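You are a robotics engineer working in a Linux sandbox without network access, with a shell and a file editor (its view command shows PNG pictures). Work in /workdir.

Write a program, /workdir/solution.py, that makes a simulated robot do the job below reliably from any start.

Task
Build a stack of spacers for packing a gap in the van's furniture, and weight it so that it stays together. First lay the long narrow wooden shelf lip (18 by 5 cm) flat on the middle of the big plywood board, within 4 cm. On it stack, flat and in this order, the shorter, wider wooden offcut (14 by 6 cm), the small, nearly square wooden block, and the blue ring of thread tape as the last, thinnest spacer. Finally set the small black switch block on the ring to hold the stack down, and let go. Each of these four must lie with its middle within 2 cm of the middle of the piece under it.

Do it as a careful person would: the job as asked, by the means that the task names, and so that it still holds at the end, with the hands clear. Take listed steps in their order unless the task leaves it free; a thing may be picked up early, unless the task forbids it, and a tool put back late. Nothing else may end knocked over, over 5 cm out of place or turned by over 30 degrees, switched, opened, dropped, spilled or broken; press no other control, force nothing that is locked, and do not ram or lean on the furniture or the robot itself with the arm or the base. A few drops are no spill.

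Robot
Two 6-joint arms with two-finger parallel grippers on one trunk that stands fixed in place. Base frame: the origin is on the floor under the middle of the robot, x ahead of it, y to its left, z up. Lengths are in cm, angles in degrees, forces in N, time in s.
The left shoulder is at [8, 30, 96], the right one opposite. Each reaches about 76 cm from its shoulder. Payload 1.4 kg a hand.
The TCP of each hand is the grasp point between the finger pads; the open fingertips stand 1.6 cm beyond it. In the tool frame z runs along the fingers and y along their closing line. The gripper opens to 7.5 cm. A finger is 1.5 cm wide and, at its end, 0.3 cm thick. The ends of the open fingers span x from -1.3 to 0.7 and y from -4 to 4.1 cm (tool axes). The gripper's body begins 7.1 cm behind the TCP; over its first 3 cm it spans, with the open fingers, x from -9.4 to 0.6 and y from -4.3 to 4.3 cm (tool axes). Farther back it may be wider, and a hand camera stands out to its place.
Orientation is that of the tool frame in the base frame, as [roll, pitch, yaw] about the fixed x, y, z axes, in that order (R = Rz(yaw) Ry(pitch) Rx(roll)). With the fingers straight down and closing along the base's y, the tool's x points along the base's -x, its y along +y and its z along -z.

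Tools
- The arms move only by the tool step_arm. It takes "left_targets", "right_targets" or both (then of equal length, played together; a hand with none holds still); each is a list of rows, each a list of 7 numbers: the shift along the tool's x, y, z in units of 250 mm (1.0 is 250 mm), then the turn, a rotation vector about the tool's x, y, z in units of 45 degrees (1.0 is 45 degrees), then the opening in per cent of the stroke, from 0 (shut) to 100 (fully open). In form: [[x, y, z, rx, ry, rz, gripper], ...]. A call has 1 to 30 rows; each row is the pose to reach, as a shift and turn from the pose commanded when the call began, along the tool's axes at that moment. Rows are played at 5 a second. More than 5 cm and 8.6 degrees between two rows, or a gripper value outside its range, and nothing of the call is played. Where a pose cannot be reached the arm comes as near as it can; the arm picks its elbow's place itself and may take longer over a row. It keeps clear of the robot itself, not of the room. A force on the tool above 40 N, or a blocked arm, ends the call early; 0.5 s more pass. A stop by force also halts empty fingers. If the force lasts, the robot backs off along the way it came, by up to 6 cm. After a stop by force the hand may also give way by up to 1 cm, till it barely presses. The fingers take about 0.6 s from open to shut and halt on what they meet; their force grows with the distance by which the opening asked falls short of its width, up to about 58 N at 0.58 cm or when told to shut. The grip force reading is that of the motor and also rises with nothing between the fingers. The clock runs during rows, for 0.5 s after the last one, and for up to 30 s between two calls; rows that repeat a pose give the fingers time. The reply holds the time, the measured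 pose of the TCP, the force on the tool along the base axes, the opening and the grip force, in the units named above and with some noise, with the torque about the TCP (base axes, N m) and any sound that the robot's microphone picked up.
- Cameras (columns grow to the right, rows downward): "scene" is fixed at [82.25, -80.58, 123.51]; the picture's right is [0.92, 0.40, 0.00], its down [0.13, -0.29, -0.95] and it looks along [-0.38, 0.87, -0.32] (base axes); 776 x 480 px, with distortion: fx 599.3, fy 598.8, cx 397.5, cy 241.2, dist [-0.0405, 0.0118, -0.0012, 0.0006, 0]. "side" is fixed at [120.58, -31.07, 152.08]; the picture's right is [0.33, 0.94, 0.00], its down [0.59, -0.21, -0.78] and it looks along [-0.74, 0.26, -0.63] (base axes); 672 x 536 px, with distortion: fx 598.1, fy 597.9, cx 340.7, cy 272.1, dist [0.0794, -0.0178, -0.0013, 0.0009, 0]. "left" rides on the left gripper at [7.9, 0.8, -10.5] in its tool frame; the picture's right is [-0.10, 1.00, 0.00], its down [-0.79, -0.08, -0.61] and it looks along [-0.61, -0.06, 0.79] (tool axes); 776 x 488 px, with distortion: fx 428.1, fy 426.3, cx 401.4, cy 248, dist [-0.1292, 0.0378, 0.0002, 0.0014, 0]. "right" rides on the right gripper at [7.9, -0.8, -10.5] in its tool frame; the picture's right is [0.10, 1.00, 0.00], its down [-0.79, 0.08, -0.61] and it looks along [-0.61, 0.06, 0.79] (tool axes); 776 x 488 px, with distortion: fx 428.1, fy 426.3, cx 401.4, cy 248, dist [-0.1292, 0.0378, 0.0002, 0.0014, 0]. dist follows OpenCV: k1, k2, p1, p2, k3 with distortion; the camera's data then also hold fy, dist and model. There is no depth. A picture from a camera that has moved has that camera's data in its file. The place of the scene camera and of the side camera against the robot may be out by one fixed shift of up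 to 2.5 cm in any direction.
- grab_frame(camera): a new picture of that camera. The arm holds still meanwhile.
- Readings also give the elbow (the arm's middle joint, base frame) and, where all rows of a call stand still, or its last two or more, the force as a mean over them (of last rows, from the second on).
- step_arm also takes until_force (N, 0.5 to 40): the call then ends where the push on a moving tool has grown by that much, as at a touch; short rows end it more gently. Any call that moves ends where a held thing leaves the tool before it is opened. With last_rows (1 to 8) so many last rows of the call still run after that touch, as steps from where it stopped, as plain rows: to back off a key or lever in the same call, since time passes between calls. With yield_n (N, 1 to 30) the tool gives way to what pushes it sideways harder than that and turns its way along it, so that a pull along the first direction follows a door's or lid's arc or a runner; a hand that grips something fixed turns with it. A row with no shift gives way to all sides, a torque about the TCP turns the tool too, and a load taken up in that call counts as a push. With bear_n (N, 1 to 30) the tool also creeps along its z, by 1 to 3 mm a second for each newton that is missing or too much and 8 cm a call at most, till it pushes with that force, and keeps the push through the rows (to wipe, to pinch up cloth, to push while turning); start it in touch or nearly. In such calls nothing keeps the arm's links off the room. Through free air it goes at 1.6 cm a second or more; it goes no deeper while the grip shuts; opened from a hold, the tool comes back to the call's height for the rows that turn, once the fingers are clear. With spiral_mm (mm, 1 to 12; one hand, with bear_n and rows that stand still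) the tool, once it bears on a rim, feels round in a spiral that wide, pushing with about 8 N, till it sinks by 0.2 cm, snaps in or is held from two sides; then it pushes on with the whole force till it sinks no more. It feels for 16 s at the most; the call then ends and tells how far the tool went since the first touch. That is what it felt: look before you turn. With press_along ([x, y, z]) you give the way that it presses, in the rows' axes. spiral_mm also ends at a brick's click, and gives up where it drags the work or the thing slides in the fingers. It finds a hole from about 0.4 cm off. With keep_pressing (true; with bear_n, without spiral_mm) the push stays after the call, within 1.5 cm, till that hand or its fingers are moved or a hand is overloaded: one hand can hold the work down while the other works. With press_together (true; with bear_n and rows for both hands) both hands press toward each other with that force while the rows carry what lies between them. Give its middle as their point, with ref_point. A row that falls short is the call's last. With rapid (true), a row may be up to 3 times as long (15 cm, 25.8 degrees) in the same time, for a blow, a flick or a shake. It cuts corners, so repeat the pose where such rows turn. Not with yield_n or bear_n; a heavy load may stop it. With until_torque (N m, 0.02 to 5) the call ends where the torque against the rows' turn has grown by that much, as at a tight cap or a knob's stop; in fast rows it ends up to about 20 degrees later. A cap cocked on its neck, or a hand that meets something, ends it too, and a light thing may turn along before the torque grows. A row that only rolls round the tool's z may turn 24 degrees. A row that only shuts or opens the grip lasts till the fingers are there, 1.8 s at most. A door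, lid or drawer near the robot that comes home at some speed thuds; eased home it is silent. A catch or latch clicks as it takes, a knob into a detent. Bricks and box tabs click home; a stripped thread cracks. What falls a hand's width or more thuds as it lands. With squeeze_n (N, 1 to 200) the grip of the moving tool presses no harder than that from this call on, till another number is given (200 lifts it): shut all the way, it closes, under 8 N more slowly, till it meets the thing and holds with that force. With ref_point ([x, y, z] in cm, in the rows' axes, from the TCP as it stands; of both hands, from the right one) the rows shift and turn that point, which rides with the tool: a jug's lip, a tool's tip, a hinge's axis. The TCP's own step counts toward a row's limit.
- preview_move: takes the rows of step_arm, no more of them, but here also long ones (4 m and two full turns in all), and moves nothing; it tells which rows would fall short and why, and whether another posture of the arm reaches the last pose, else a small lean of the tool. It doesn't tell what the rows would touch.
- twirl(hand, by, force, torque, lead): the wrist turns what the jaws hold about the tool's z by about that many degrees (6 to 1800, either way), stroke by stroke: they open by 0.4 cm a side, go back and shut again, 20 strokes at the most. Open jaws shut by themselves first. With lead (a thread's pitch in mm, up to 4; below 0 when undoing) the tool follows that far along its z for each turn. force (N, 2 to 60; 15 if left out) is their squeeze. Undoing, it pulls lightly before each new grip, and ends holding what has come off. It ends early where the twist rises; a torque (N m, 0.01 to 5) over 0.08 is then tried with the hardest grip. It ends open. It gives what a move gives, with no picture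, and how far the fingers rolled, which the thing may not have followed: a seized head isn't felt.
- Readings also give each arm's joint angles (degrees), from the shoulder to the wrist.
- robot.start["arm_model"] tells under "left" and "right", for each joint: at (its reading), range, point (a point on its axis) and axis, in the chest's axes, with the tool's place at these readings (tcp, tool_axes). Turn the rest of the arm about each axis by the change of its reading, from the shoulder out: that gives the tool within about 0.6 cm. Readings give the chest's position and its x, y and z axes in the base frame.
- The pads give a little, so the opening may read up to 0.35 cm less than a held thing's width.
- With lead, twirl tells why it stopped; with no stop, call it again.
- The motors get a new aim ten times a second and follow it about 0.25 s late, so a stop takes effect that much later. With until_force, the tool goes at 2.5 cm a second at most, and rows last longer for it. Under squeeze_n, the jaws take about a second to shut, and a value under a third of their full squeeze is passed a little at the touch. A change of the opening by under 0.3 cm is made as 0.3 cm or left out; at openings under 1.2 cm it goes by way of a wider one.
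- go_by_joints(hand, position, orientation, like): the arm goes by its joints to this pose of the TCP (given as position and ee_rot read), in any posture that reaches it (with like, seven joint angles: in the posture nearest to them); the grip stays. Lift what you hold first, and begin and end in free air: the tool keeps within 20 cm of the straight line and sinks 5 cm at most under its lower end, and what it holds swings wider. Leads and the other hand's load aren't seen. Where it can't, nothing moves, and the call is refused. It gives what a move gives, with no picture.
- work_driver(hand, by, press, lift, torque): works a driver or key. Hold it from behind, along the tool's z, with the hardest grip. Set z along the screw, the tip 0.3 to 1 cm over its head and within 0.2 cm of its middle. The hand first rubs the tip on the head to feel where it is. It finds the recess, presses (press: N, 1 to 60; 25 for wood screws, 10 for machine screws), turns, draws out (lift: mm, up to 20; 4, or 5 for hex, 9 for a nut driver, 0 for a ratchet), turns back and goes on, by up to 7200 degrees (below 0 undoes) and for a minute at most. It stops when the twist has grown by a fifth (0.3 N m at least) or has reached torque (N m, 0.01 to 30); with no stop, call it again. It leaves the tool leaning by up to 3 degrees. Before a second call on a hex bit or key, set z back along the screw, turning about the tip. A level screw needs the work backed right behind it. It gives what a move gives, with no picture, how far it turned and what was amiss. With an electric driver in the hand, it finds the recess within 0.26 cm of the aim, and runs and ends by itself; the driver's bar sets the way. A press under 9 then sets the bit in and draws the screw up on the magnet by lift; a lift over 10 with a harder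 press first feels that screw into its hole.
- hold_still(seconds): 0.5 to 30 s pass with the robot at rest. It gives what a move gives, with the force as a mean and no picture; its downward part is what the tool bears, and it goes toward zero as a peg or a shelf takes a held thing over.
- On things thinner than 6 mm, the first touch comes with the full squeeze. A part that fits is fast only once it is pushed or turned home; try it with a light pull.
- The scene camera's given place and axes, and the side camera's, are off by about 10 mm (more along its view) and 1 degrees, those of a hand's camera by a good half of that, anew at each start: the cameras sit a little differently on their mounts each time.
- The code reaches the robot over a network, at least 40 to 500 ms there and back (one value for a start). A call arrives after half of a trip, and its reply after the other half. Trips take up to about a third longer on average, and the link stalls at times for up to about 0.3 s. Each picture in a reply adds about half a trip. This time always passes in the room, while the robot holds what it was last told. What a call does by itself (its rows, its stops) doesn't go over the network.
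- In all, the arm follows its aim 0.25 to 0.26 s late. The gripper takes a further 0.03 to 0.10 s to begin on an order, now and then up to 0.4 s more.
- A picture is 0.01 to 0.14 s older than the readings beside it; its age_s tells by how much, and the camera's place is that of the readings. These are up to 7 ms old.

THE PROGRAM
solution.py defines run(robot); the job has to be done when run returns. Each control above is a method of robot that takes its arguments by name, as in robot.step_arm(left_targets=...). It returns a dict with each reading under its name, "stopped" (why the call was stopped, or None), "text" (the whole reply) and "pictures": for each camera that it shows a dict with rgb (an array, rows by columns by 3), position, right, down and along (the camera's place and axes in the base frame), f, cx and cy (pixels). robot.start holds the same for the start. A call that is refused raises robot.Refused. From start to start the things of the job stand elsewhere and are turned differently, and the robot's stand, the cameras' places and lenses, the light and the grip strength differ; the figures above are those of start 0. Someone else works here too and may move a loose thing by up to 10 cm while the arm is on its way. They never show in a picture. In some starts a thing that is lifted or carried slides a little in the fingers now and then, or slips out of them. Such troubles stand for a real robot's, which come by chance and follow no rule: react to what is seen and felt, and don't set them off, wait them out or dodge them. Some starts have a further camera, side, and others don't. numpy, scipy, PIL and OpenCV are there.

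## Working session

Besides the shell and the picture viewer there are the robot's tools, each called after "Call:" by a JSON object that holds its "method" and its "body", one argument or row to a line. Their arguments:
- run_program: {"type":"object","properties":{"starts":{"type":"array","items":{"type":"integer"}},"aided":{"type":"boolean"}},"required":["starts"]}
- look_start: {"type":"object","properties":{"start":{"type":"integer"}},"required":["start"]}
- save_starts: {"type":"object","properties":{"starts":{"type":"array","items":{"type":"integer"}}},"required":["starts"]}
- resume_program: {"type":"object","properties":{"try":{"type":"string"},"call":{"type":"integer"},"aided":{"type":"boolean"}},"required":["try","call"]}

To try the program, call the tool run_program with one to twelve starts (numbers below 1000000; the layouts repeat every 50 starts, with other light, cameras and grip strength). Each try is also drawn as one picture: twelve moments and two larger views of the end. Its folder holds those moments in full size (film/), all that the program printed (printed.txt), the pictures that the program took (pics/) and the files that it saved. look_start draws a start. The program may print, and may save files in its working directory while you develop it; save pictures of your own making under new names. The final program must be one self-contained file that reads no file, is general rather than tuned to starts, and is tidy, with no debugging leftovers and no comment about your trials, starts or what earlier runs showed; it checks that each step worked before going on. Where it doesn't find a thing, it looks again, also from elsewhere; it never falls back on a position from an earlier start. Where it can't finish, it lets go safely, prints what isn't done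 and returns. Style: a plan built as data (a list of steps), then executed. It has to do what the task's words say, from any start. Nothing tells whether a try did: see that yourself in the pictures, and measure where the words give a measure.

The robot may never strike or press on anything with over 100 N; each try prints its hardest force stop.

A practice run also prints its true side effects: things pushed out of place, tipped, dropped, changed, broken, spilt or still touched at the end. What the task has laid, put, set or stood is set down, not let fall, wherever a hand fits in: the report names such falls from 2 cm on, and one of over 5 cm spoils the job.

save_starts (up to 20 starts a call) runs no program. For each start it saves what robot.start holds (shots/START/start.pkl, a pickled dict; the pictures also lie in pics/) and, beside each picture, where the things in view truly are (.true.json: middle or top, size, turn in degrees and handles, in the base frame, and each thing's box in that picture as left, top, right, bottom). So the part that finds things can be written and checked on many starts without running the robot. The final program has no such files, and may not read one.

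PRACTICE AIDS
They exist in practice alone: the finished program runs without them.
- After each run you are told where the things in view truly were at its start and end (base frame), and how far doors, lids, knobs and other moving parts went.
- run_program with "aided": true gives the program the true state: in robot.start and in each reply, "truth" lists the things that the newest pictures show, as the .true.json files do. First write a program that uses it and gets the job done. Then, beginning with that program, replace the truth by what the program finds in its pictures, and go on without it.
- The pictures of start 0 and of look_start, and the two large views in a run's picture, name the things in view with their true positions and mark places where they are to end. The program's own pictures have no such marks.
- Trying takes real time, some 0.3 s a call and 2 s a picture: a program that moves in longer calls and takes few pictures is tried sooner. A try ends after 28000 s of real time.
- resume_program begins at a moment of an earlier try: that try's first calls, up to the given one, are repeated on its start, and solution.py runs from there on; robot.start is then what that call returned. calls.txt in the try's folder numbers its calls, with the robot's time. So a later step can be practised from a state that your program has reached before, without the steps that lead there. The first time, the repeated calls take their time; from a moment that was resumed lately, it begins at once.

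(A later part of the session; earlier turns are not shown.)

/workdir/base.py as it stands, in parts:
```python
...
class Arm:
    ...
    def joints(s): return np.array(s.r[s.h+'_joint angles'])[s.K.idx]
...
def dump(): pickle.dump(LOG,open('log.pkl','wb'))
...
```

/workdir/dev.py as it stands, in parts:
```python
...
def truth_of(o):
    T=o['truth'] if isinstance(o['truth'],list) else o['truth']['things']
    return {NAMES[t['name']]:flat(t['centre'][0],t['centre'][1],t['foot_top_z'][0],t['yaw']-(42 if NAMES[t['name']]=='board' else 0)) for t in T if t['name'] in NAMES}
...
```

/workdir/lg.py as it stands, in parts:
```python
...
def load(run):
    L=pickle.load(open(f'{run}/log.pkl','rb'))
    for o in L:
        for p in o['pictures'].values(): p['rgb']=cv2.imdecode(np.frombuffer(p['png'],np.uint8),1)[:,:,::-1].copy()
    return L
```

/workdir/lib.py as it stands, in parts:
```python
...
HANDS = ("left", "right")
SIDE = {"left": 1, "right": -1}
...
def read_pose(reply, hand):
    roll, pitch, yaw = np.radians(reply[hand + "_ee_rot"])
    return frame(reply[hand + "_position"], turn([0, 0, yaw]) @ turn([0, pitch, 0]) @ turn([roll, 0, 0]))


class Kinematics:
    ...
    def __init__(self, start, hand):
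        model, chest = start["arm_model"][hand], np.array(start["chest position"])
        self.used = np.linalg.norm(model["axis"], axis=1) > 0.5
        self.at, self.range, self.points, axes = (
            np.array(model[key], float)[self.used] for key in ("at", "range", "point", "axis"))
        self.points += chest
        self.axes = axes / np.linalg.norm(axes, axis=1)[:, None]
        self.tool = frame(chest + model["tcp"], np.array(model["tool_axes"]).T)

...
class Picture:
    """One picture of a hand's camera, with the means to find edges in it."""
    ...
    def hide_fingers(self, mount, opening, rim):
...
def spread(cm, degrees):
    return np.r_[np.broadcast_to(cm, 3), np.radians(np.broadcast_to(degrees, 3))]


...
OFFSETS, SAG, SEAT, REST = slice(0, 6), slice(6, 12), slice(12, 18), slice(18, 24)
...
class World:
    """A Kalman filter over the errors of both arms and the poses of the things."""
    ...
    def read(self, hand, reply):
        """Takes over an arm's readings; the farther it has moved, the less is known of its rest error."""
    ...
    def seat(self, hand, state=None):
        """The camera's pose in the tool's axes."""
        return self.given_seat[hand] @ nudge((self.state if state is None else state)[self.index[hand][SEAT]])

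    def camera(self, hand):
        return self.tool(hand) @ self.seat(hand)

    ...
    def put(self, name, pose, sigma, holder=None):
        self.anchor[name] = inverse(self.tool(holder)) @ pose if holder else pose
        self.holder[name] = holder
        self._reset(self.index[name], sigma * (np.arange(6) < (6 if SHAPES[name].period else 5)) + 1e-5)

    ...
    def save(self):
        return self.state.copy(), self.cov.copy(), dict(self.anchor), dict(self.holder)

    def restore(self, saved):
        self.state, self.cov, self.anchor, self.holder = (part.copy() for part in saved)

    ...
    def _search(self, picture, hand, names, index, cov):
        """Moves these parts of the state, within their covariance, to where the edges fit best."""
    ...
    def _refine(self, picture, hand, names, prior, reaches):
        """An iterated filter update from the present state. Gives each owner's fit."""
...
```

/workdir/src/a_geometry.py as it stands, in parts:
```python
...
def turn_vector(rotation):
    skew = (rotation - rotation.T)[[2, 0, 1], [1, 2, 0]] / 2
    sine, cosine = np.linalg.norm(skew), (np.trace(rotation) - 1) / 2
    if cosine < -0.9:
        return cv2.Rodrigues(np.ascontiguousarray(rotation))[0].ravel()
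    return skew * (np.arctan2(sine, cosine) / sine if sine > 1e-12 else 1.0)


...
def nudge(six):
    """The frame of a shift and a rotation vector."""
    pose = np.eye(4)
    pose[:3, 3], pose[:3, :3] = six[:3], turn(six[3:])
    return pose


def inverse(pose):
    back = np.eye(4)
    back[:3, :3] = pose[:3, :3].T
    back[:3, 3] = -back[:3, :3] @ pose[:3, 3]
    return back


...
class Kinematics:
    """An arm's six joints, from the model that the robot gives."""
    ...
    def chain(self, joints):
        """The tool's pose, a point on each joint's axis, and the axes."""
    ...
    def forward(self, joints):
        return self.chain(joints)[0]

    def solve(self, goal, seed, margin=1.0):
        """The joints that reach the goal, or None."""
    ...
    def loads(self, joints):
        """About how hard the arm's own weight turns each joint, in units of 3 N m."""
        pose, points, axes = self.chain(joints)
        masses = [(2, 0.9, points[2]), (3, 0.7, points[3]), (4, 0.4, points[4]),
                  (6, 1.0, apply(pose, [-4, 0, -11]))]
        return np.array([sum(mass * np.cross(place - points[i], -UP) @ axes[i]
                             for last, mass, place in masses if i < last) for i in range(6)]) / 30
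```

```bash
cd /workdir && cat dev.py lg.py mont.py cal5.py base.py build.sh; cat exp3.py
```

```text
from lib import *
import pickle,glob,sys,time
from lg import load
from mont import mont
np.set_printoptions(precision=2,suppress=True,linewidth=220)
NAMES={'plywood offcut':'board','shelf lip':'lip','bamboo offcut':'offcut','mounting block':'block','thread tape':'ring','switch block':'switch'}
def truth_of(o):
    T=o['truth'] if isinstance(o['truth'],list) else o['truth']['things']
    return {NAMES[t['name']]:flat(t['centre'][0],t['centre'][1],t['foot_top_z'][0],t['yaw']-(42 if NAMES[t['name']]=='board' else 0)) for t in T if t['name'] in NAMES}
def draw(w,pic,hand,names=None,s=1,text=''):
    im=cv2.resize(pic.rgb[:,:,::-1].astype(np.uint8),None,fx=s,fy=s,interpolation=cv2.INTER_CUBIC)
    names=names or list(w.anchor)+['fingers']
    st=w._strokes(pic,hand,names)
    if len(st.owner):
        a,b=w._pixels(pic,hand,st,np.array([st.a,st.b]),w.state); n,off,cl,wo=w._measure(pic,hand,st,2.5)
        for p,q,o,c,k in zip(a,b,off,cl,wo):
            if k>0: cv2.line(im,tuple((((p*.75+q*.25)+.5)*s*16-8).astype(int).tolist()),tuple((((p*.25+q*.75)+.5)*s*16-8).astype(int).tolist()),(0,255,0) if abs(o)<1.5 and c>.3 else (0,0,255),1,cv2.LINE_AA,4)
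    cs=cv2.findContours(cv2.resize(pic.hidden,None,fx=s,fy=s),cv2.RETR_EXTERNAL,cv2.CHAIN_APPROX_SIMPLE)[0]; cv2.drawContours(im,cs,-1,(120,60,0),1)
    cv2.putText(im,text,(5,20),0,.6,(0,255,255),2)
    return im
import pickle,cv2,numpy as np
def load(run):
    L=pickle.load(open(f'{run}/log.pkl','rb'))
    for o in L:
        for p in o['pictures'].values(): p['rgb']=cv2.imdecode(np.frombuffer(p['png'],np.uint8),1)[:,:,::-1].copy()
    return L
import cv2, numpy as np, sys
def mont(ims, cols, w=None):
    if w: ims=[cv2.resize(i,(w,int(i.shape[0]*w/i.shape[1])),interpolation=cv2.INTER_AREA) for i in ims]
    H=max(i.shape[0] for i in ims); W=max(i.shape[1] for i in ims)
    rows=(len(ims)+cols-1)//cols
    o=np.zeros((rows*H,cols*W,3),np.uint8)
    for k,i in enumerate(ims):
        r,c=divmod(k,cols); o[r*H:r*H+i.shape[0],c*W:c*W+i.shape[1]]=i
    return o
if __name__=='__main__':
    out=sys.argv[1]; cols=int(sys.argv[2]); w=int(sys.argv[3])
    ims=[]
    for f in sys.argv[4:]:
        i=cv2.imread(f); cv2.putText(i,f[-32:],(5,18),0,0.6,(0,255,255),2); ims.append(i)
    cv2.imwrite(out,mont(ims,cols,w or None))
from dev import *
out={}
for run in sys.argv[1:]:
    L=load(run); w=World(L[0]); TT=truth_of(L[0]); ims=[]; rec=[]
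    for i,o in enumerate(L):
        if o['tag'] not in('top','low','work'): continue
        h=list(o['pictures'])[0]; t0=time.time(); pic=Picture(o['pictures'][h]); t1=time.time(); w.read(h,o); TT.update(truth_of(o))
        for n,T in TT.items(): w.put(n,T,spread([.04,.04,.02],[.05,.05,.3]))
        prior=w.state.copy(); ix=w.index[h]; pred=w.camera(h); pt=w.tool(h)
        w._search(pic,h,['fingers'],ix[SEAT],w.cov[np.ix_(ix[SEAT],ix[SEAT])]); pic.hide_fingers(w.seat(h),7.5,5)
        fs=w._refine(pic,h,['fingers'],prior,(4,3,2)); prior=w.state.copy()
        w._search(pic,h,list(TT),ix,w.cov[np.ix_(ix,ix)])
        f=w._refine(pic,h,list(TT),prior,(5,4,3,2.5,2,2))
        d=inverse(pt)@w.tool(h)
        print(i,h[0],o['tag'],'pred err',w.tool(h)[:3,3]-pt[:3,3],np.degrees(turn_vector(d[:3,:3])).round(1),'fing %.2f'%fs['fingers'].share,' '.join(f'{n[:2]} {x.share:.2f}/{x.due:.0f}' for n,x in f.items() if x.due>2),'%.1f %.1f'%(t1-t0,time.time()-t1))
        ims.append(draw(w,pic,h,text=str(i)))
        rec.append((h,o['tag'],w.joints[h].copy(),o['qcmd'],w.camera(h),sum(x.met for x in f.values()),sum(x.due for x in f.values())))
    for h in HANDS:
        e=w.state[w.index[h]]; print(h,'off',e[OFFSETS],'sag',e[SAG],'seat',e[SEAT][:3],np.degrees(e[SEAT][3:]))
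    cv2.imwrite('v/a.png',mont([ims[k] for k in (0,2,4,7,10,12)],2))
import pickle, time, cv2
CAM={'left':(np.array([7.9,.8,-10.5]),),'right':(np.array([7.9,-.8,-10.5]),)}
def rpy(R): return Rot.from_matrix(R).as_euler('xyz',degrees=True).tolist()
def from_rpy(a): return Rot.from_euler('xyz',a,degrees=True).as_matrix()
LOG=[]
def slim(r):
    o={k:v for k,v in r.items() if k!='pictures'}
    o['pictures']={c:dict(p) for c,p in r.get('pictures',{}).items()}
    for p in o['pictures'].values(): p['png']=cv2.imencode('.png',p.pop('rgb')[:,:,::-1])[1].tobytes()
    return o
class Arm:
    def __init__(s,robot,h):
        s.robot=robot; s.h=h; s.K=Kin(robot.start['arm_model'][h]); s.r=robot.start; s.grip=100
        s.p,s.R=s.meas(); s.q=s.K.ik(s.p,s.R,s.joints())
    def joints(s): return np.array(s.r[s.h+'_joint angles'])[s.K.idx]
    def meas(s): return np.array(s.r[s.h+'_position']),from_rpy(s.r[s.h+'_ee_rot'])
    def play(s,poses,**kw):
        for i in range(0,len(poses),30):
            ch=poses[i:i+30]
            rows=[[*(s.R.T@(p-s.p)/25),*(Rot.from_matrix(s.R.T@R).as_rotvec(degrees=True)/45),s.grip] for p,R in ch]
            s.r=s.robot.step_arm(**{s.h+'_targets':[[float(v) for v in r] for r in rows]},**kw)
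            s.p,s.R=ch[-1]
            if s.r['stopped']: print('STOP',s.r['stopped']); break
        return s.r
    def line(s,p,R=None,step=3.,**kw):
        R=s.R if R is None else R; p=np.array(p,float)
        w=Rot.from_matrix(R@s.R.T).as_rotvec()
        n=max(1,int(np.ceil(max(np.linalg.norm(p-s.p)/step,np.degrees(np.linalg.norm(w))/6))))
        r=s.play([(s.p+(p-s.p)*k/n,rotv(w*k/n)@s.R) for k in range(1,n+1)],**kw)
        q=s.K.ik(p,R,s.joints(),0); s.q=s.joints() if q is None else q
        return r
    def jmove(s,q):
        n=1
        while True:
            P=[s.K.fk(s.q+(q-s.q)*k/n)[:2] for k in range(n+1)]
            P[0]=(s.p,s.R)
            if all(np.linalg.norm(a[0]-b[0])<3.5 and Rot.from_matrix(a[1].T@b[1]).magnitude()<.13 for a,b in zip(P,P[1:])): break
            n+=1
        r=s.play(P[1:]); s.q=q; return r
    def show(s,tag=''):
        p,R=s.meas()
        print(tag,s.h,'t',s.r['time'],'cmd',s.p.round(2),'err',(p-s.p).round(2),Rot.from_matrix(R@s.R.T).as_rotvec(degrees=True).round(1),'q',s.joints(),'F',s.r[s.h+'_ft_force'],'open',s.r[s.h+'_opening'],list(s.r.get('pictures',{})))
def snap(robot,cam,tag):
    r=robot.grab_frame(camera=cam); o=slim(r); o['tag']=tag; LOG.append(o); return r
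def dump(): pickle.dump(LOG,open('log.pkl','wb'))
np.set_printoptions(precision=2,suppress=True,linewidth=220)
def truth(robot,name,cam='scene',keep=False):
    r=snap(robot,cam,'t') if keep else robot.grab_frame(camera=cam)
    T=r['truth'] if isinstance(r['truth'],list) else r['truth']['things']
    for t in T:
        if t['name']==name: return t
def grip(a,v,**kw):
    a.grip=v; a.play([(a.p,a.R)]*2,**kw)
#!/bin/bash
cd /workdir; cat src/[a-y]_*.py > lib.py
def shot(robot,a,tag,cam=None):
    r=snap(robot,cam or a.h,tag); LOG[-1].update({k:v for k,v in a.r.items() if k.startswith(a.h)}); LOG[-1]['qcmd']=a.q.copy()
def run(robot):
    o=slim(robot.start); o['tag']='start'; LOG.append(o)
    A={h:Arm(robot,h) for h in ('left','right')}
    for h,a in A.items():
        sg=1 if h=='left' else -1
        a.line(a.p+[0,0,8]); a.jmove(a.K.ik(np.array([30,36*sg,106]),tool_R(12*sg,30))); a.home=a.q.copy()
    for h,a in A.items():
        sg=1 if h=='left' else -1
        for q in ([-2,12,58,68,103,-104],[16,12,58,68,103,-104],[34,20,45,72,100,-108],[46,12,58,68,112,-100]):
            a.jmove(np.array(q,float)); shot(robot,a,'top')
        for p,hd,t in (([33,14,107],-35,27),([36,24,107],-12,27),([36,35,107],10,27)):
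            a.jmove(a.K.ik(np.array(p)*[1,sg,1.],tool_R(hd*sg,t))); shot(robot,a,'low')
        for p,hd,t in (([45,30,99],0,45),([48,24,99],-60,42),([46,22,99],40,42),([44,9,100],-30,45),([44,9,100],-30,58),([53,3,101],-30,55),([45,14,100],-85,35)):
            q=a.K.ik(np.array(p)*[1,sg,1.],tool_R(hd*sg,t),a.q)
            if q is None: continue
            a.line(a.p+[0,0,1]);a.line(np.array(p)*[1,sg,1.],tool_R(hd*sg,t)); shot(robot,a,'work')
        a.line(a.p+[-3,0,3]); a.jmove(a.home)
    if abs(robot.start['left_position'][0]-39.73)<.01:
        a=A['left']; b=A['right']
        b.jmove(b.K.ik(np.array([36,-14,106.]),tool_R(75,55)))
        for hd,t in ((0,45),(-60,45),(-90,80)):
            a.line([40,16,108],tool_R(hd,t)); shot(robot,a,'hand','right')
    dump()
```

```bash
cd /workdir && cat > cal6.py <<'EOF'
from dev import *
import lib
out={}
for run in sys.argv[1:]:
    L=load(run); w=World(L[0]); TT=truth_of(L[0]); rec=[]
    for i,o in enumerate(L):
        if o['tag'] not in('top','low','work'): continue
        h=list(o['pictures'])[0]; pic=Picture(o['pictures'][h]); w.read(h,o); TT.update(truth_of(o))
        for n,T in TT.items(): w.put(n,T,spread([.04,.04,.02],[.05,.05,.3]))
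        prior=w.state.copy(); ix=w.index[h]
        if not any(r['h']==h for r in rec):
            w._search(pic,h,['fingers'],ix[SEAT],w.cov[np.ix_(ix[SEAT],ix[SEAT])]); pic.hide_fingers(w.seat(h),7.5,5)
            fs=w._refine(pic,h,['fingers'],prior,(4,3,2)); prior=w.state.copy()
        pic.hide_fingers(w.seat(h),7.5,7)
        w.cov[ix[REST],ix[REST]]+=spread(.3,.5)**2
        w._search(pic,h,list(TT),ix,w.cov[np.ix_(ix,ix)])
        f=w._refine(pic,h,list(TT),prior,(5,4,3,2.5,2,2))
        sv=w.save()
        w.cov[:]=np.eye(len(w.cov))*1e-10; w.cov[ix[SEAT],ix[SEAT]]=spread(3,5)**2
        for n in TT: w.cov[w.index[n],w.index[n]]=spread([.04,.04,.02],[.05,.05,.3])**2
        f=w._refine(pic,h,list(TT),w.state.copy(),(3,2.5,2,2))
        C=w.cov[np.ix_(ix[SEAT],ix[SEAT])].copy(); cam=w.camera(h); w.restore(sv)
        rec.append(dict(i=i,h=h,tag=o['tag'],q=w.joints[h].copy(),qcmd=o['qcmd'],cam=cam,C=C,given=pic.given,read=read_pose(o,h),met=sum(x.met for x in f.values()),due=sum(x.due for x in f.values()),F=o[h+'_ft_force']))
    print(run,' '.join('%.2f'%(r['met']/r['due']) for r in rec))
    pickle.dump((L[0]['arm_model'],L[0]['chest position'],w.given_seat,rec),open(run+'/cams.pkl','wb'))
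EOF
export OMP_NUM_THREADS=1; (python cal6.py runs/005_start{0,27,6,2} & python cal6.py runs/005_start{11,16,7,21}; wait)
```

```text
runs/005_start0 0.88 0.97 0.95 0.99 0.97 0.97 0.94 0.94 0.96 0.95 0.94 0.91 0.94 0.98 0.89 0.98 0.95 0.96 0.92 0.96 0.96 0.96 0.94 0.92 0.91 0.88 0.94 0.96
runs/005_start27 1.00 0.96 0.97 0.97 0.93 0.88 0.88 0.85 0.86 0.97 0.92 0.91 0.98 0.98 0.98 0.99 0.95 0.99 0.96 0.95 0.94 0.95 0.93 0.96 0.90 0.89 0.95 0.95
runs/005_start6 0.99 0.99 0.94 0.98 0.97 0.96 0.95 0.94 0.95 0.95 0.94 0.96 0.93 0.95 1.00 1.00 0.97 0.95 0.96 0.99 0.94 0.96 0.98 1.00 0.95 0.92 0.96 0.95
runs/005_start2 0.95 0.96 0.97 1.00 0.95 0.91 0.93 0.88 0.96 0.93 0.93 0.94 0.96 0.95 1.00 0.99 0.99 0.98 0.95 0.93 0.99 1.00 0.95 0.97 0.90 0.92 0.95 0.95
runs/005_start11 0.94 0.98 0.99 0.99 0.96 0.94 0.96 0.96 0.96 0.96 0.95 0.94 0.91 0.97 0.97 0.99 1.00 0.95 0.94 0.97 0.95 0.99 0.96 0.97 0.92 0.94 0.98 0.89
runs/005_start16 0.85 1.00 0.97 0.97 0.94 0.92 0.97 0.95 0.98 0.99 0.95 0.94 0.97 0.98 0.97 0.99 0.99 0.99 0.96 0.97 0.97 0.99 0.93 0.99 0.96 0.96 0.99 0.93
runs/005_start7 0.83 0.99 0.94 0.99 0.95 0.95 0.92 0.91 0.92 0.93 0.93 0.93 0.91 0.93 0.89 0.99 0.97 0.96 0.94 0.95 0.94 0.94 0.97 0.90 0.92 0.89 0.89 0.92
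runs/005_start21 1.00 1.00 0.98 0.98 0.98 0.96 0.97 0.92 0.95 0.96 0.95 0.92 1.00 0.98 0.96 0.98 0.97 0.97 0.97 0.99 0.99 1.00 0.97 1.00 0.93 0.90 0.98 0.96
```

```bash
cd /workdir && cat > cal7.py <<'EOF'
from dev import *
from scipy.optimize import minimize
D=[]
for run in sorted(glob.glob('runs/005_*')):
    am,ch,gs,rec=pickle.load(open(run+'/cams.pkl','rb'))
    for h in HANDS:
        K=Kinematics({'arm_model':am,'chest position':ch},h); R=[r for r in rec if r['h']==h]
        def six(T): return np.r_[T[:3,3],turn_vector(T[:3,:3])]
        def cam(q,x): return nudge(x[12:18])@K.forward(q+x[:6])@gs[h]@nudge(x[6:12])
        x=np.zeros(18)
        def lin(x):
            Y=[];J=[]
            for r in R:
                c=cam(r['q'],x); Y.append(six(inverse(c)@r['cam']))
                J.append(np.array([six(inverse(c)@cam(r['q'],x+1e-5*e))/1e-5 for e in np.eye(18)]).T)
            return np.array(Y),np.array(J)
        P=np.diag(1/np.r_[[2]*6,spread(.6,1),spread(.2,.3)]**2)
        for it in range(4):
            Y,J=lin(x); W=[np.linalg.inv(r['C']+np.diag(spread(.1,.2)**2)) for r in R]
            H=sum(j.T@w_@j for j,w_ in zip(J,W))+P; x=x+np.linalg.solve(H,sum(j.T@w_@y for j,w_,y in zip(J,W,Y))-P@x)
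        Y,J=lin(x)
        print(run[-7:],h[0],x[:6],x[6:9],np.degrees(x[9:12]),x[12:15],np.degrees(x[15:]),'rms',np.sqrt((Y**2).mean(0))*[1,1,1,57,57,57])
        q=np.array([r['q'] for r in R]); qc=np.array([r['qcmd'] for r in R])
        D.append(dict(run=run,h=h,Y=Y,J=J,x=x,q=q,qc=qc,C=np.array([r['C'] for r in R]),load=np.array([K.loads(r['q']) for r in R]),K=K,gs=gs[h]))
pickle.dump(D,open('cal7.pkl','wb'))
print(np.sqrt(np.diagonal(D[0]['C'],axis1=1,axis2=2))*[1,1,1,57,57,57])
print(D[0]['load']); print(D[0]['q']-D[0]['qc'])
EOF
python cal7.py
```

```text
_start0 l [-0.81  0.46  0.37 -0.26 -1.09 -2.15] [-0.03 -0.08  0.13] [-0.13 -0.44  0.36] [ 0.25  0.17 -0.05] [ 0.2  -0.3  -0.23] rms [0.13 0.14 0.11 0.22 0.23 0.22]
_start0 r [-0.31  0.82 -0.17 -4.42 -1.5   1.09] [ 0.37 -0.3  -0.87] [ 0.06 -0.22 -0.09] [-0.27  0.01  0.01] [ 0.01 -0.91 -0.32] rms [0.14 0.11 0.1  0.15 0.22 0.11]
start11 l [-0.51  0.58  0.03 -1.27 -0.34  1.36] [0.03 0.18 0.33] [-0.26  0.36 -0.16] [ 0.16  0.16 -0.08] [ 0.12 -0.55 -0.14] rms [0.14 0.1  0.13 0.17 0.18 0.22]
start11 r [-0.05  0.64 -0.05 -3.2  -0.81 -3.57] [0.24 0.04 0.67] [-0.32  0.59 -0.87] [-0.17 -0.16 -0.11] [-0.22 -0.65 -0.24] rms [0.13 0.05 0.09 0.13 0.15 0.11]
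start16 l [-0.61 -0.01  0.3   0.89 -0.05 -0.96] [-0.11 -0.2  -0.41] [ 0.17 -0.21  0.22] [ 0.26  0.17 -0.14] [ 0.22 -0.09 -0.26] rms [0.17 0.17 0.37 0.22 0.26 0.2 ]
start16 r [-0.71 -0.34  0.3   3.85  1.72 -3.47] [0.72 0.24 0.23] [ 0.12  0.37 -1.37] [ 0.52  0.02 -0.3 ] [-0.32  0.37  0.6 ] rms [0.13 0.24 0.08 0.35 0.23 0.31]
_start2 l [-0.79  0.06  0.43  1.84 -0.36 -2.17] [ 0.29  0.   -0.32] [ 0.16 -0.49  0.08] [ 0.39  0.17 -0.17] [ 0.2   0.03 -0.4 ] rms [0.14 0.16 0.09 0.26 0.24 0.22]
_start2 r [-0.43  0.85 -0.14 -2.37 -0.82  0.12] [ 0.01 -0.09 -1.41] [ 0.29 -0.11 -0.03] [ 0.05 -0.21 -0.15] [-0.12 -0.75 -0.  ] rms [0.13 0.16 0.12 0.2  0.13 0.21]
start21 l [-0.65  0.67  0.16 -3.23 -2.76  1.86] [0.27 0.24 0.92] [ 0.07  0.64 -0.27] [-0.05  0.32  0.07] [-0.11 -0.66  0.15] rms [0.1  0.1  0.06 0.14 0.2  0.1 ]
start21 r [-1.16  0.42 -0.03  3.06 -2.21 -4.16] [-0.14  0.18 -0.41] [-0.08  0.52 -0.8 ] [ 0.43 -0.38 -0.2 ] [-0.25  0.15  0.39] rms [0.34 0.42 0.28 0.49 0.45 0.25]
start27 l [-0.57  0.3   0.08  0.99 -0.31  1.16] [ 0.35  0.99 -0.25] [ 0.3   0.53 -0.21] [ 0.26  0.2  -0.17] [ 0.06 -0.11 -0.24] rms [0.19 0.14 0.16 0.25 0.34 0.22]
start27 r [-1.48 -0.14  0.4   4.1  -1.22 -0.06] [-0.35  0.12 -1.35] [ 0.17 -0.01  0.26] [ 0.52 -0.14 -0.15] [-0.12  0.42  0.55] rms [0.16 0.15 0.07 0.2  0.3  0.24]
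_start6 l [-0.7   0.33 -0.04  1.77 -0.46  0.4 ] [ 0.23  0.51 -0.84] [ 0.05  0.11 -0.22] [ 0.23  0.18 -0.12] [ 0.17  0.01 -0.22] rms [0.15 0.11 0.11 0.18 0.23 0.17]
_start6 r [-1.1   0.59  0.25  1.71 -0.03 -1.57] [-0.53  0.03  0.22] [0.08 0.61 0.37] [ 0.48 -0.28 -0.17] [-0.43 -0.14  0.48] rms [0.14 0.14 0.07 0.26 0.23 0.33]
_start7 l [-1.06  0.54  0.06 -0.66 -2.13  0.87] [-0.17 -0.44 -0.06] [-0.45 -0.43 -0.49] [ 0.13  0.21 -0.01] [ 0.1  -0.36 -0.07] rms [0.2  0.1  0.12 0.15 0.28 0.15]
_start7 r [ 0.11  0.55 -0.07 -1.19  2.    1.65] [-0.33  0.51 -0.61] [0.44 0.28 0.99] [ 0.06 -0.05 -0.07] [-0.16 -0.51  0.07] rms [0.08 0.11 0.06 0.19 0.18 0.17]
[[0.55 1.07 0.62 1.22 0.67 0.46]
 [0.32 0.29 0.09 0.32 0.4  0.25]
 [0.23 0.26 0.08 0.31 0.27 0.21]
 [0.17 0.27 0.1  0.32 0.18 0.2 ]
 [0.21 0.17 0.1  0.2  0.25 0.2 ]
 [0.11 0.14 0.09 0.2  0.13 0.08]
 [0.19 0.19 0.18 0.25 0.29 0.13]
 [0.11 0.09 0.09 0.16 0.21 0.09]
 [0.08 0.13 0.24 0.15 0.13 0.18]
 [0.13 0.15 0.09 0.41 0.26 0.19]
 [0.12 0.08 0.1  0.13 0.18 0.1 ]
 [0.09 0.08 0.08 0.12 0.15 0.1 ]
 [0.08 0.05 0.05 0.1  0.13 0.09]
 [0.11 0.11 0.12 0.13 0.17 0.18]]
[[ 0.    2.38  1.87  0.4  -0.04  0.01]
 [ 0.    2.4   1.86  0.39 -0.04  0.01]
 [ 0.    2.67  1.77  0.4  -0.03  0.01]
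 [ 0.    2.43  1.85  0.38 -0.06  0.01]
 [ 0.    1.83  1.95  0.27  0.    0.  ]
 [ 0.    1.74  1.95  0.27  0.    0.  ]
 [ 0.    1.72  1.95  0.28 -0.    0.  ]
 [ 0.    1.94  2.16  0.41 -0.   -0.  ]
 [ 0.    2.76  2.01  0.25  0.09  0.  ]
 [ 0.    2.61  2.01  0.24 -0.09  0.  ]
 [ 0.    2.39  2.16  0.4   0.    0.  ]
 [ 0.    2.1   2.19  0.47  0.    0.  ]
 [ 0.    3.18  2.22  0.46  0.    0.  ]
 [ 0.    3.    1.92  0.17  0.09  0.  ]]
[[-0.11 -0.7   0.88 -0.55 -0.39  0.21]
 [-0.02 -0.29  0.1  -0.05 -0.05 -0.03]
 [ 0.22 -0.07 -0.41  0.27  0.52  0.4 ]
 [-0.06  0.58 -0.29  0.26 -0.46 -0.3 ]
 [ 0.26  0.6  -0.34  0.02  0.26 -0.13]
 [ 0.08  0.36  0.09 -0.15  0.02 -0.38]
 [ 0.4   0.33  0.05 -0.18  0.34  0.09]
 [ 0.1  -0.6  -0.01  0.32  0.17  0.56]
 [-0.16 -0.88  1.22 -0.88  0.46  0.35]
 [ 0.01 -0.4   0.63 -0.38 -0.1  -0.16]
 [-0.11 -0.29  0.26  0.73  0.38  0.27]
 [ 0.14  0.61 -0.68  0.96  0.21  0.11]
 [-0.07 -0.81  1.09 -0.88 -0.19 -0.26]
 [ 0.19 -0.74  0.7  -0.59  0.24  0.33]]
```

```bash
cd /workdir && cat > cal8.py <<'EOF'
from dev import *
from scipy.optimize import minimize
D=pickle.load(open('cal7.pkl','rb'))
def feats(d):
    J=d['J']; q=d['q']; e=q-d['qc']; n=len(q); F={}
    dq=np.vstack([q[:1]*0,np.diff(q,axis=0)])
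    for j in range(6):
        c=J[:,:,j]
        F[f'off{j}']=c; F[f'load{j}']=c*d['load'][:,j:j+1]; F[f'sgn{j}']=c*np.tanh(e[:,j:j+1]/.1); F[f'err{j}']=c*e[:,j:j+1]
        F[f'dir{j}']=c*np.tanh(dq[:,j:j+1]/1.); F[f'gain{j}']=c*np.radians(q[:,j:j+1]-q[:,j].mean()); F[f'sl{j}']=c*np.tanh(d['load'][:,j:j+1]/.02) if j>=4 else None
    for j in range(6): F[f'seat{j}']=J[:,:,6+j]*(1 if j<3 else np.pi/180); F[f'base{j}']=J[:,:,12+j]*(1 if j<3 else np.pi/180)
    return {k:v.ravel() for k,v in F.items() if v is not None and abs(v).max()>1e-6}
from scipy.linalg import block_diag
for d in D:
    d['F']=feats(d); d['y']=(d['Y']+d['J']@d['x']).ravel(); d['N']=block_diag(*d['C'])
    d['Kj']=[block_diag(*[np.outer(J[:,j],J[:,j]) for J in d['J']]) for j in range(6)]
keys=list(D[0]['F']); nk=len(keys)
mirror=lambda k,h: (-1 if h=='right' and k in('base1','base3','base5','seat0','seat4','seat5') else 1)
def nll(p,want=False):
    mu=p[:nk]; s=np.exp(p[nk:2*nk]); sj=np.exp(p[2*nk:2*nk+6]); sc=np.exp(p[-1]); tot=0; g=np.zeros_like(p)
    for d in D:
        A=np.array([d['F'][k]*mirror(k,d['h']) for k in keys]).T
        S=(A*s**2)@A.T+sc**2*d['N']+sum(a*a*K for a,K in zip(sj,d['Kj'])); Si=np.linalg.inv(S); r=d['y']-A@mu; al=Si@r
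        tot+=.5*r@al+.5*np.linalg.slogdet(S)[1]; M=Si-np.outer(al,al)
        g[:nk]-=A.T@al; g[nk:2*nk]+=s**2*((M@A)*A).sum(0); g[2*nk:2*nk+6]+=[a*a*(M*K).sum() for a,K in zip(sj,d['Kj'])]; g[-1]+=sc**2*(M*d['N']).sum()
    tot+=.5*(mu**2).sum()/.5**2; g[:nk]+=mu/.25
    return tot,g
p0=np.r_[np.zeros(nk),np.full(nk,np.log(.3)),np.full(6,np.log(.1)),0]
r=minimize(nll,p0,jac=True,method='L-BFGS-B',options=dict(maxiter=400)); p=r.x; print(r.fun)
for g in ('off','load','sgn','err','dir','gain','sl','seat','base'):
    I=[i for i,k in enumerate(keys) if k[:-1]==g]; print(g,[keys[i][-1] for i in I],'mean',p[I],'sd',np.exp(p[nk+np.array(I)]))
print('joint noise',np.exp(p[2*nk:2*nk+6]),'C scale',np.exp(p[-1]))
EOF
OMP_NUM_THREADS=1 python cal8.py
```

```text
-4707.492661500111
off ['0', '1', '2', '3', '4', '5'] mean [-0.5   0.15  0.56  0.22 -0.41 -0.12] sd [0.09 0.2  0.14 2.76 1.3  2.35]
load ['1', '2', '3', '4', '5'] mean [ 0.2  -0.2  -0.07 -0.    0.  ] sd [0.01 0.01 0.04 0.1  0.3 ]
sgn ['0', '1', '2', '3', '4', '5'] mean [ 0.06 -0.01  0.    0.02  0.    0.  ] sd [0. 0. 0. 0. 0. 0.]
err ['0', '1', '2', '3', '4', '5'] mean [ 0.06  0.05 -0.01 -0.05  0.1   0.03] sd [0.02 0.   0.   0.01 0.02 0.01]
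dir ['0', '1', '2', '3', '4', '5'] mean [-0.08  0.01  0.03 -0.    0.01 -0.01] sd [0.   0.   0.   0.   0.01 0.  ]
gain ['0', '1', '2', '3', '4', '5'] mean [ 0.2  -0.16  0.01 -0.26  0.    0.05] sd [0.02 0.02 0.01 0.01 0.02 0.  ]
sl ['4', '5'] mean [0.16 0.17] sd [0.01 0.03]
seat ['0', '1', '2', '3', '4', '5'] mean [ 0.01  0.06 -0.21  0.03 -0.12  0.06] sd [0.36 0.33 0.66 0.23 0.13 0.61]
base ['0', '1', '2', '3', '4', '5'] mean [ 1.22  0.17 -0.39  0.09 -1.02 -0.19] sd [1.37 0.28 0.26 0.14 0.25 0.28]
joint noise [0.07 0.02 0.   0.05 0.05 0.  ] C scale 0.6726896105130418
```

```bash
cd /workdir && cat >> cal8.py <<'EOF'
mu=p[:nk]; s=np.exp(p[nk:2*nk]); sj=np.exp(p[2*nk:2*nk+6]); sc=np.exp(p[-1])
show=[i for i,k in enumerate(keys) if k[:-1] in('off','base','seat')]
X=[]
for d in D:
    A=np.array([d['F'][k]*mirror(k,d['h']) for k in keys]).T
    Nn=sc**2*d['N']+sum(a*a*K for a,K in zip(sj,d['Kj'])); S=(A*s**2)@A.T+Nn; al=np.linalg.solve(S,d['y']-A@mu); x=mu+s**2*(A.T@al)
    g=lambda n:np.array([x[keys.index(f'{n}{j}')] for j in range(6)])
    res=(d['y']-A@x).reshape(-1,6)*[1,1,1,57,57,57]
    print(d['run'][-7:],d['h'][0],g('off'),g('base'),g('seat'),np.sqrt((res[4:]**2).mean(0)))
    X.append(np.r_[g('off'),g('base'),g('seat')])
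print(np.corrcoef(np.array(X).T)[[3,4,5]])
print(D[0]['K'].points,D[0]['K'].axes,D[0]['K'].tool)
EOF
OMP_NUM_THREADS=1 python cal8.py | tail -38
```

```text
gain ['0', '1', '2', '3', '4', '5'] mean [ 0.2  -0.16  0.01 -0.26  0.    0.05] sd [0.02 0.02 0.01 0.01 0.02 0.  ]
sl ['4', '5'] mean [0.16 0.17] sd [0.01 0.03]
seat ['0', '1', '2', '3', '4', '5'] mean [ 0.01  0.06 -0.21  0.03 -0.12  0.06] sd [0.36 0.33 0.66 0.23 0.13 0.61]
base ['0', '1', '2', '3', '4', '5'] mean [ 1.22  0.17 -0.39  0.09 -1.02 -0.19] sd [1.37 0.28 0.26 0.14 0.25 0.28]
joint noise [0.07 0.02 0.   0.05 0.05 0.  ] C scale 0.6726896105130418
_start0 l [-0.51  0.26  0.71  0.31 -1.09 -2.42] [ 2.1   0.1  -0.39  0.09 -1.19 -0.12] [-0.17 -0.14  0.17 -0.1  -0.15 -0.05] [0.1  0.08 0.11 0.14 0.16 0.08]
_start0 r [-0.53  0.18  0.42 -4.52 -1.42  1.44] [-0.57 -0.18  0.12 -0.1  -0.8   0.12] [-0.31 -0.34 -0.81  0.02 -0.11  0.41] [0.09 0.09 0.11 0.08 0.15 0.05]
start11 l [-0.49  0.23  0.58 -0.93 -0.39  2.26] [ 1.56  0.18 -0.34  0.06 -1.26 -0.26] [ 0.13  0.14  0.38 -0.24 -0.08  0.41] [0.11 0.06 0.14 0.09 0.19 0.07]
start11 r [-0.48 -0.06  0.43 -3.08 -0.76 -4.29] [-0.36  0.33 -0.2   0.26 -0.66 -0.27] [-0.42  0.03  0.74 -0.33 -0.15  0.23] [0.1  0.07 0.08 0.06 0.1  0.11]
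start16 l [-0.48 -0.11  0.61  1.36 -0.01 -0.89] [ 1.89  0.08 -0.47  0.1  -0.92 -0.34] [-0.17 -0.2  -0.42  0.17 -0.13  0.06] [0.16 0.09 0.09 0.14 0.22 0.1 ]
start16 r [-0.46 -0.07  0.66  4.55  1.78 -3.55] [ 3.28 -0.43 -0.74  0.03 -1.04 -0.62] [-0.84  0.24  0.18  0.09 -0.12  1.09] [0.05 0.04 0.06 0.05 0.08 0.05]
_start2 l [-0.49  0.16  0.55  2.61 -0.46 -2.38] [ 2.68  0.13 -0.62  0.1  -1.12 -0.33] [ 0.16 -0.07 -0.32  0.19 -0.15 -0.35] [0.09 0.05 0.07 0.11 0.16 0.18]
_start2 r [-0.5   0.35  0.45 -2.09 -0.88  0.55] [ 1.08  0.26 -0.37  0.11 -1.25 -0.13] [ 0.02 -0.11 -1.42  0.27 -0.1   0.26] [0.05 0.04 0.04 0.07 0.09 0.06]
start21 l [-0.53  0.25  0.61 -3.11 -2.85  3.09] [ 0.53  0.61  0.   -0.   -0.94  0.21] [ 0.46  0.15  0.98  0.01 -0.06  0.56] [0.05 0.06 0.03 0.05 0.1  0.06]
start21 r [-0.51  0.27  0.58  3.59 -2.39 -4.34] [ 3.08  0.49 -0.64  0.22 -1.03 -0.04] [-0.05  0.14 -0.39 -0.05 -0.13  0.35] [0.04 0.06 0.06 0.09 0.08 0.13]
start27 l [-0.48  0.11  0.52  1.51 -0.29  2.38] [ 2.05  0.15 -0.5  -0.04 -1.01 -0.38] [ 0.54  0.94 -0.28  0.28 -0.06  0.54] [0.06 0.08 0.08 0.2  0.18 0.1 ]
start27 r [-0.53 -0.02  0.68  4.86 -1.24  0.56] [ 3.42 -0.12 -0.63 -0.07 -0.85  0.07] [ 0.37  0.1  -1.41  0.15 -0.1   0.01] [0.05 0.03 0.04 0.06 0.07 0.08]
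_start6 l [-0.49 -0.01  0.49  2.23 -0.49  1.07] [ 1.86  0.33 -0.41  0.17 -0.75 -0.24] [ 0.25  0.42 -0.83 -0.04 -0.1   0.07] [0.1  0.04 0.12 0.06 0.16 0.06]
_start6 r [-0.49  0.65  0.71  2.41 -0.13 -1.79] [ 3.67  0.49 -0.8   0.41 -1.67 -0.25] [ 0.33  0.02  0.25  0.12 -0.17 -0.95] [0.06 0.04 0.08 0.08 0.07 0.05]
_start7 l [-0.54  0.18  0.58 -0.34 -2.12  0.73] [ 1.63  0.32 -0.26  0.1  -1.01  0.22] [-0.3  -0.48 -0.04 -0.49 -0.18 -0.81] [0.21 0.04 0.13 0.06 0.31 0.08]
_start7 r [-0.44  0.18  0.52 -0.9   2.12  1.57] [ 0.88 -0.07 -0.2   0.03 -1.07 -0.78] [ 0.25  0.47 -0.6   0.37 -0.17 -1.18] [0.06 0.05 0.03 0.1  0.12 0.06]
[[ 0.18 -0.16  0.61  1.    0.26 -0.39  0.94 -0.21 -0.91  0.16 -0.18 -0.28  0.06  0.29 -0.24  0.25 -0.09 -0.  ]
 [ 0.9  -0.23  0.01  0.26  1.   -0.1   0.17 -0.62 -0.31 -0.   -0.18 -0.94 -0.18  0.39 -0.11  0.48 -0.25 -0.16]
 [-0.19  0.08 -0.2  -0.39 -0.1   1.   -0.34  0.04  0.51 -0.56  0.05  0.21  0.58  0.23 -0.18  0.18  0.51 -0.06]]
[[  5.99  30.02  91.92]
 [  7.99  30.03  96.01]
 [ 19.72  30.09 119.66]
 [ 44.04  30.21 112.98]
 [ 48.01  30.23 105.59]
 [ 44.08  30.24 102.05]] [[ 0.    0.   -1.  ]
 [-0.01  1.    0.  ]
 [-0.01  1.    0.  ]
 [-0.01  1.    0.  ]
 [ 1.    0.01  0.  ]
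 [-0.   -0.01  1.  ]] [[-1.   -0.    0.   39.72]
 [-0.    1.    0.01 30.33]
 [-0.    0.01 -1.   88.94]
 [ 0.    0.    0.    1.  ]]
```

```bash
cd /workdir && cat > cal9.py <<'EOF'
from dev import *
from scipy.optimize import minimize
from scipy.linalg import block_diag
D=pickle.load(open('cal7.pkl','rb'))
def six(T): return np.r_[T[:3,3],turn_vector(T[:3,:3])]
def feats(d,ref,groups):
    J=d['J']; q=d['q']; e=q-d['qc']; n=len(q); F={}; K=d['K']
    dq=np.vstack([q[:1]*0,np.diff(q,axis=0)])
    q0=K.at if ref=='start' else np.array(ref,float)
    T,P,A=K.chain(q0); lever=np.cross(A,T[:3,3]-P)*np.pi/180
    for j in range(6):
        c=J[:,:,j]
        F[f'off{j}']=c-(J[:,:,12:15]@lever[j] if j>=3 else 0); F[f'load{j}']=c*d['load'][:,j:j+1] if j in(1,2,3) else None; F[f'sgn{j}']=c*np.tanh(e[:,j:j+1]/.1); F[f'err{j}']=c*e[:,j:j+1]
        F[f'dir{j}']=c*np.tanh(dq[:,j:j+1]/1.); F[f'gain{j}']=c*np.radians(q[:,j:j+1]-q[:,j].mean()); F[f'sl{j}']=c*np.tanh(d['load'][:,j:j+1]/.02) if j>=4 else None
    for j in range(6):
        F[f'seat{j}']=J[:,:,6+j]*(1 if j<3 else np.pi/180)
        F[f'base{j}']=J[:,:,12+j] if j<3 else (J[:,:,12+j]-J[:,:,12:15]@np.cross(np.eye(3)[j-3],[8,30*SIDE[d['h']],96]))*np.pi/180
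    return {k:v.ravel() for k,v in F.items() if v is not None and abs(v).max()>1e-6 and k[:-1] in groups}
mirror=lambda k,h: (-1 if h=='right' and k in('base1','base3','base5','seat0','seat4','seat5') else 1)
def fit(ref,groups,show=False):
    for d in D:
        d['F']=feats(d,ref,groups); d['y']=(d['Y']+d['J']@d['x']).ravel(); d['N']=block_diag(*d['C'])
        d['Kj']=[block_diag(*[np.outer(J[:,j],J[:,j]) for J in d['J']]) for j in range(6)]
    keys=list(D[0]['F']); nk=len(keys)
    def nll(p):
        mu=p[:nk]; s=np.exp(p[nk:2*nk]); sj=np.exp(p[2*nk:2*nk+6]); sc=np.exp(p[-1]); tot=0; g=np.zeros_like(p)
        for d in D:
            A=np.array([d['F'][k]*mirror(k,d['h']) for k in keys]).T
            S=(A*s**2)@A.T+sc**2*d['N']+sum(a*a*K for a,K in zip(sj,d['Kj'])); Si=np.linalg.inv(S); r=d['y']-A@mu; al=Si@r
            tot+=.5*r@al+.5*np.linalg.slogdet(S)[1]; M=Si-np.outer(al,al)
            g[:nk]-=A.T@al; g[nk:2*nk]+=s**2*((M@A)*A).sum(0); g[2*nk:2*nk+6]+=[a*a*(M*K).sum() for a,K in zip(sj,d['Kj'])]; g[-1]+=sc**2*(M*d['N']).sum()
        tot+=.5*(mu**2).sum()/.5**2; g[:nk]+=mu/.25
        return tot,g
    p0=np.r_[np.zeros(nk),np.full(nk,np.log(.3)),np.full(6,np.log(.1)),0]
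    r=minimize(nll,p0,jac=True,method='L-BFGS-B',options=dict(maxiter=400)); p=r.x; print('==',ref,groups,r.fun)
    for g in groups:
        I=[i for i,k in enumerate(keys) if k[:-1]==g]; print(g,''.join(keys[i][-1] for i in I),'mean',p[I],'sd',np.exp(p[nk+np.array(I)]))
    print('joint noise',np.exp(p[2*nk:2*nk+6]),'C scale',np.exp(p[-1]))
    if show:
        mu=p[:nk]; s=np.exp(p[nk:2*nk]); sj=np.exp(p[2*nk:2*nk+6]); sc=np.exp(p[-1])
        for d in D:
            A=np.array([d['F'][k]*mirror(k,d['h']) for k in keys]).T
            Nn=sc**2*d['N']+sum(a*a*K for a,K in zip(sj,d['Kj'])); S=(A*s**2)@A.T+Nn; al=np.linalg.solve(S,d['y']-A@mu); x=mu+s**2*(A.T@al)
            g=lambda n:np.array([x[keys.index(f'{n}{j}')] for j in range(6)])
            print(d['run'][-7:],d['h'][0],g('off'),g('base'),d['K'].at.round(0))
if __name__=='__main__':
    fit('start',('off','load','seat','base'),1)
    fit([0,26,93,61,90,0],('off','load','seat','base'))
    fit('start',('off','load','seat','base','sgn','dir','sl','err'))
EOF
OMP_NUM_THREADS=1 python cal9.py
```

```text
== start ('off', 'load', 'seat', 'base') -4581.316809551295
off 012345 mean [-0.15  0.31  0.08  0.09 -0.49 -0.12] sd [0.02 0.18 0.09 2.76 1.27 2.41]
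load 123 mean [0.12 0.07 0.44] sd [0. 0. 0.]
seat 012345 mean [ 0.02  0.12 -0.23  0.14 -0.1   0.05] sd [0.37 0.34 0.66 0.22 0.04 0.61]
base 012345 mean [ 0.08 -0.2  -0.22  0.13 -1.02  0.09] sd [0.08 0.26 0.03 0.15 0.22 0.28]
joint noise [0.14 0.05 0.   0.06 0.08 0.  ] C scale 0.6647746152111731
_start0 l [-0.15  0.44  0.12  0.15 -1.11 -2.36] [ 0.12 -0.18 -0.22  0.13 -1.19  0.15] [-0. 26. 93. 61. 90. -0.]
_start0 r [-0.15  0.3   0.02 -4.81 -1.38  1.51] [ 0.05 -0.44 -0.21 -0.11 -0.83  0.41] [-0. 27. 93. 61. 90. -0.]
start11 l [-0.15  0.41  0.07 -1.2  -0.42  2.38] [ 0.08 -0.21 -0.22  0.11 -1.26  0.03] [ -0.   8. 118.  54.  90.  -0.]
start11 r [-0.15  0.14  0.01 -3.4  -0.82 -4.22] [ 0.08  0.02 -0.22  0.3  -0.73  0.  ] [  0.   8. 118.  54.  90.  -0.]
start16 l [-0.15  0.05  0.07  1.16 -0.06 -0.78] [ 0.05 -0.05 -0.23  0.15 -0.91 -0.06] [ -0.   8. 118.  54.  90.  -0.]
start16 r [-0.15  0.17  0.13  4.25  1.73 -3.51] [ 0.03  0.27 -0.24  0.04 -1.03 -0.33] [  0.   8. 118.  53.  90.  -0.]
_start2 l [-0.15  0.35  0.05  2.29 -0.49 -2.35] [ 0.23 -0.52 -0.24  0.17 -1.06 -0.04] [-37.  27.  90.  61.  90. -37.]
_start2 r [-0.15  0.44  0.06 -2.41 -0.87  0.62] [ 0.05 -0.18 -0.24  0.18 -1.2   0.15] [ -0.   8. 118.  54.  90.  -0.]
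start21 l [-0.15  0.38  0.04 -3.33 -2.89  3.33] [ 0.21 -0.35 -0.2   0.06 -0.9   0.51] [ -0.   8. 118.  55.  90.  -0.]
start21 r [-0.15  0.33  0.09  3.38 -2.4  -4.28] [-0.01 -0.21 -0.21  0.27 -1.01  0.25] [ -0.   8. 118.  53.  90.  -0.]
start27 l [-0.15  0.27  0.09  1.17 -0.35  2.56] [ 0.04 -0.07 -0.23  0.04 -0.98 -0.11] [ -0.   8. 118.  53.  90.  -0.]
start27 r [-0.15  0.2   0.16  4.62 -1.22  0.68] [ 0.01 -0.34 -0.23 -0.06 -0.87  0.36] [  0.   8. 118.  53.  90.  -0.]
_start6 l [-0.15  0.17  0.01  1.95 -0.49  1.13] [ 0.16 -0.68 -0.2   0.16 -0.79  0.06] [-41.  28.  91.  61.  90. -41.]
_start6 r [-0.15  0.69  0.16  2.26 -0.22 -1.76] [ 0.06 -0.14 -0.22  0.5  -1.57  0.06] [-0. 27. 93. 60. 90. -0.]
_start7 l [-0.15  0.29  0.06 -0.48 -2.14  0.77] [ 0.09 -0.46 -0.21  0.11 -1.05  0.53] [ 0. 27. 93. 60. 90. -0.]
_start7 r [-0.15  0.3   0.08 -1.18  2.06  1.56] [-0.    0.28 -0.2   0.05 -1.1  -0.5 ] [-0. 27. 93. 60. 90. -0.]
== [0, 26, 93, 61, 90, 0] ('off', 'load', 'seat', 'base') -4586.864413387568
off 012345 mean [-0.15  0.31  0.04  0.1  -0.5  -0.11] sd [0.01 0.2  0.07 2.77 1.27 2.41]
load 123 mean [0.12 0.08 0.41] sd [0. 0. 0.]
seat 012345 mean [ 0.03  0.12 -0.23  0.14 -0.1   0.06] sd [0.37 0.34 0.67 0.22 0.07 0.61]
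base 012345 mean [ 0.03 -0.14 -0.21  0.13 -1.02  0.09] sd [0.06 0.21 0.04 0.15 0.22 0.28]
joint noise [0.14 0.05 0.   0.05 0.08 0.  ] C scale 0.6656988269465749
== start ('off', 'load', 'seat', 'base', 'sgn', 'dir', 'sl', 'err') -4745.79161557918
off 012345 mean [-0.17  0.58 -0.16  0.05 -0.47 -0.15] sd [0.13 0.21 0.06 2.74 1.29 2.33]
load 123 mean [0.12 0.18 0.54] sd [0.   0.01 0.04]
seat 012345 mean [ 0.01  0.05 -0.2   0.04 -0.12  0.06] sd [0.36 0.33 0.67 0.22 0.15 0.62]
base 012345 mean [ 0.04 -0.18 -0.07  0.06 -1.08  0.11] sd [0.08 0.25 0.02 0.14 0.24 0.27]
sgn 012345 mean [ 0.07 -0.01 -0.01  0.01 -0.    0.  ] sd [0. 0. 0. 0. 0. 0.]
dir 012345 mean [-0.05  0.01  0.03 -0.01  0.02 -0.  ] sd [0. 0. 0. 0. 0. 0.]
sl 45 mean [ 0.18 -0.03] sd [0.   0.02]
err 012345 mean [ 0.07  0.06 -0.   -0.04  0.14  0.04] sd [0.01 0.01 0.   0.01 0.02 0.01]
joint noise [0.07 0.03 0.   0.05 0.05 0.01] C scale 0.688894803959307
```

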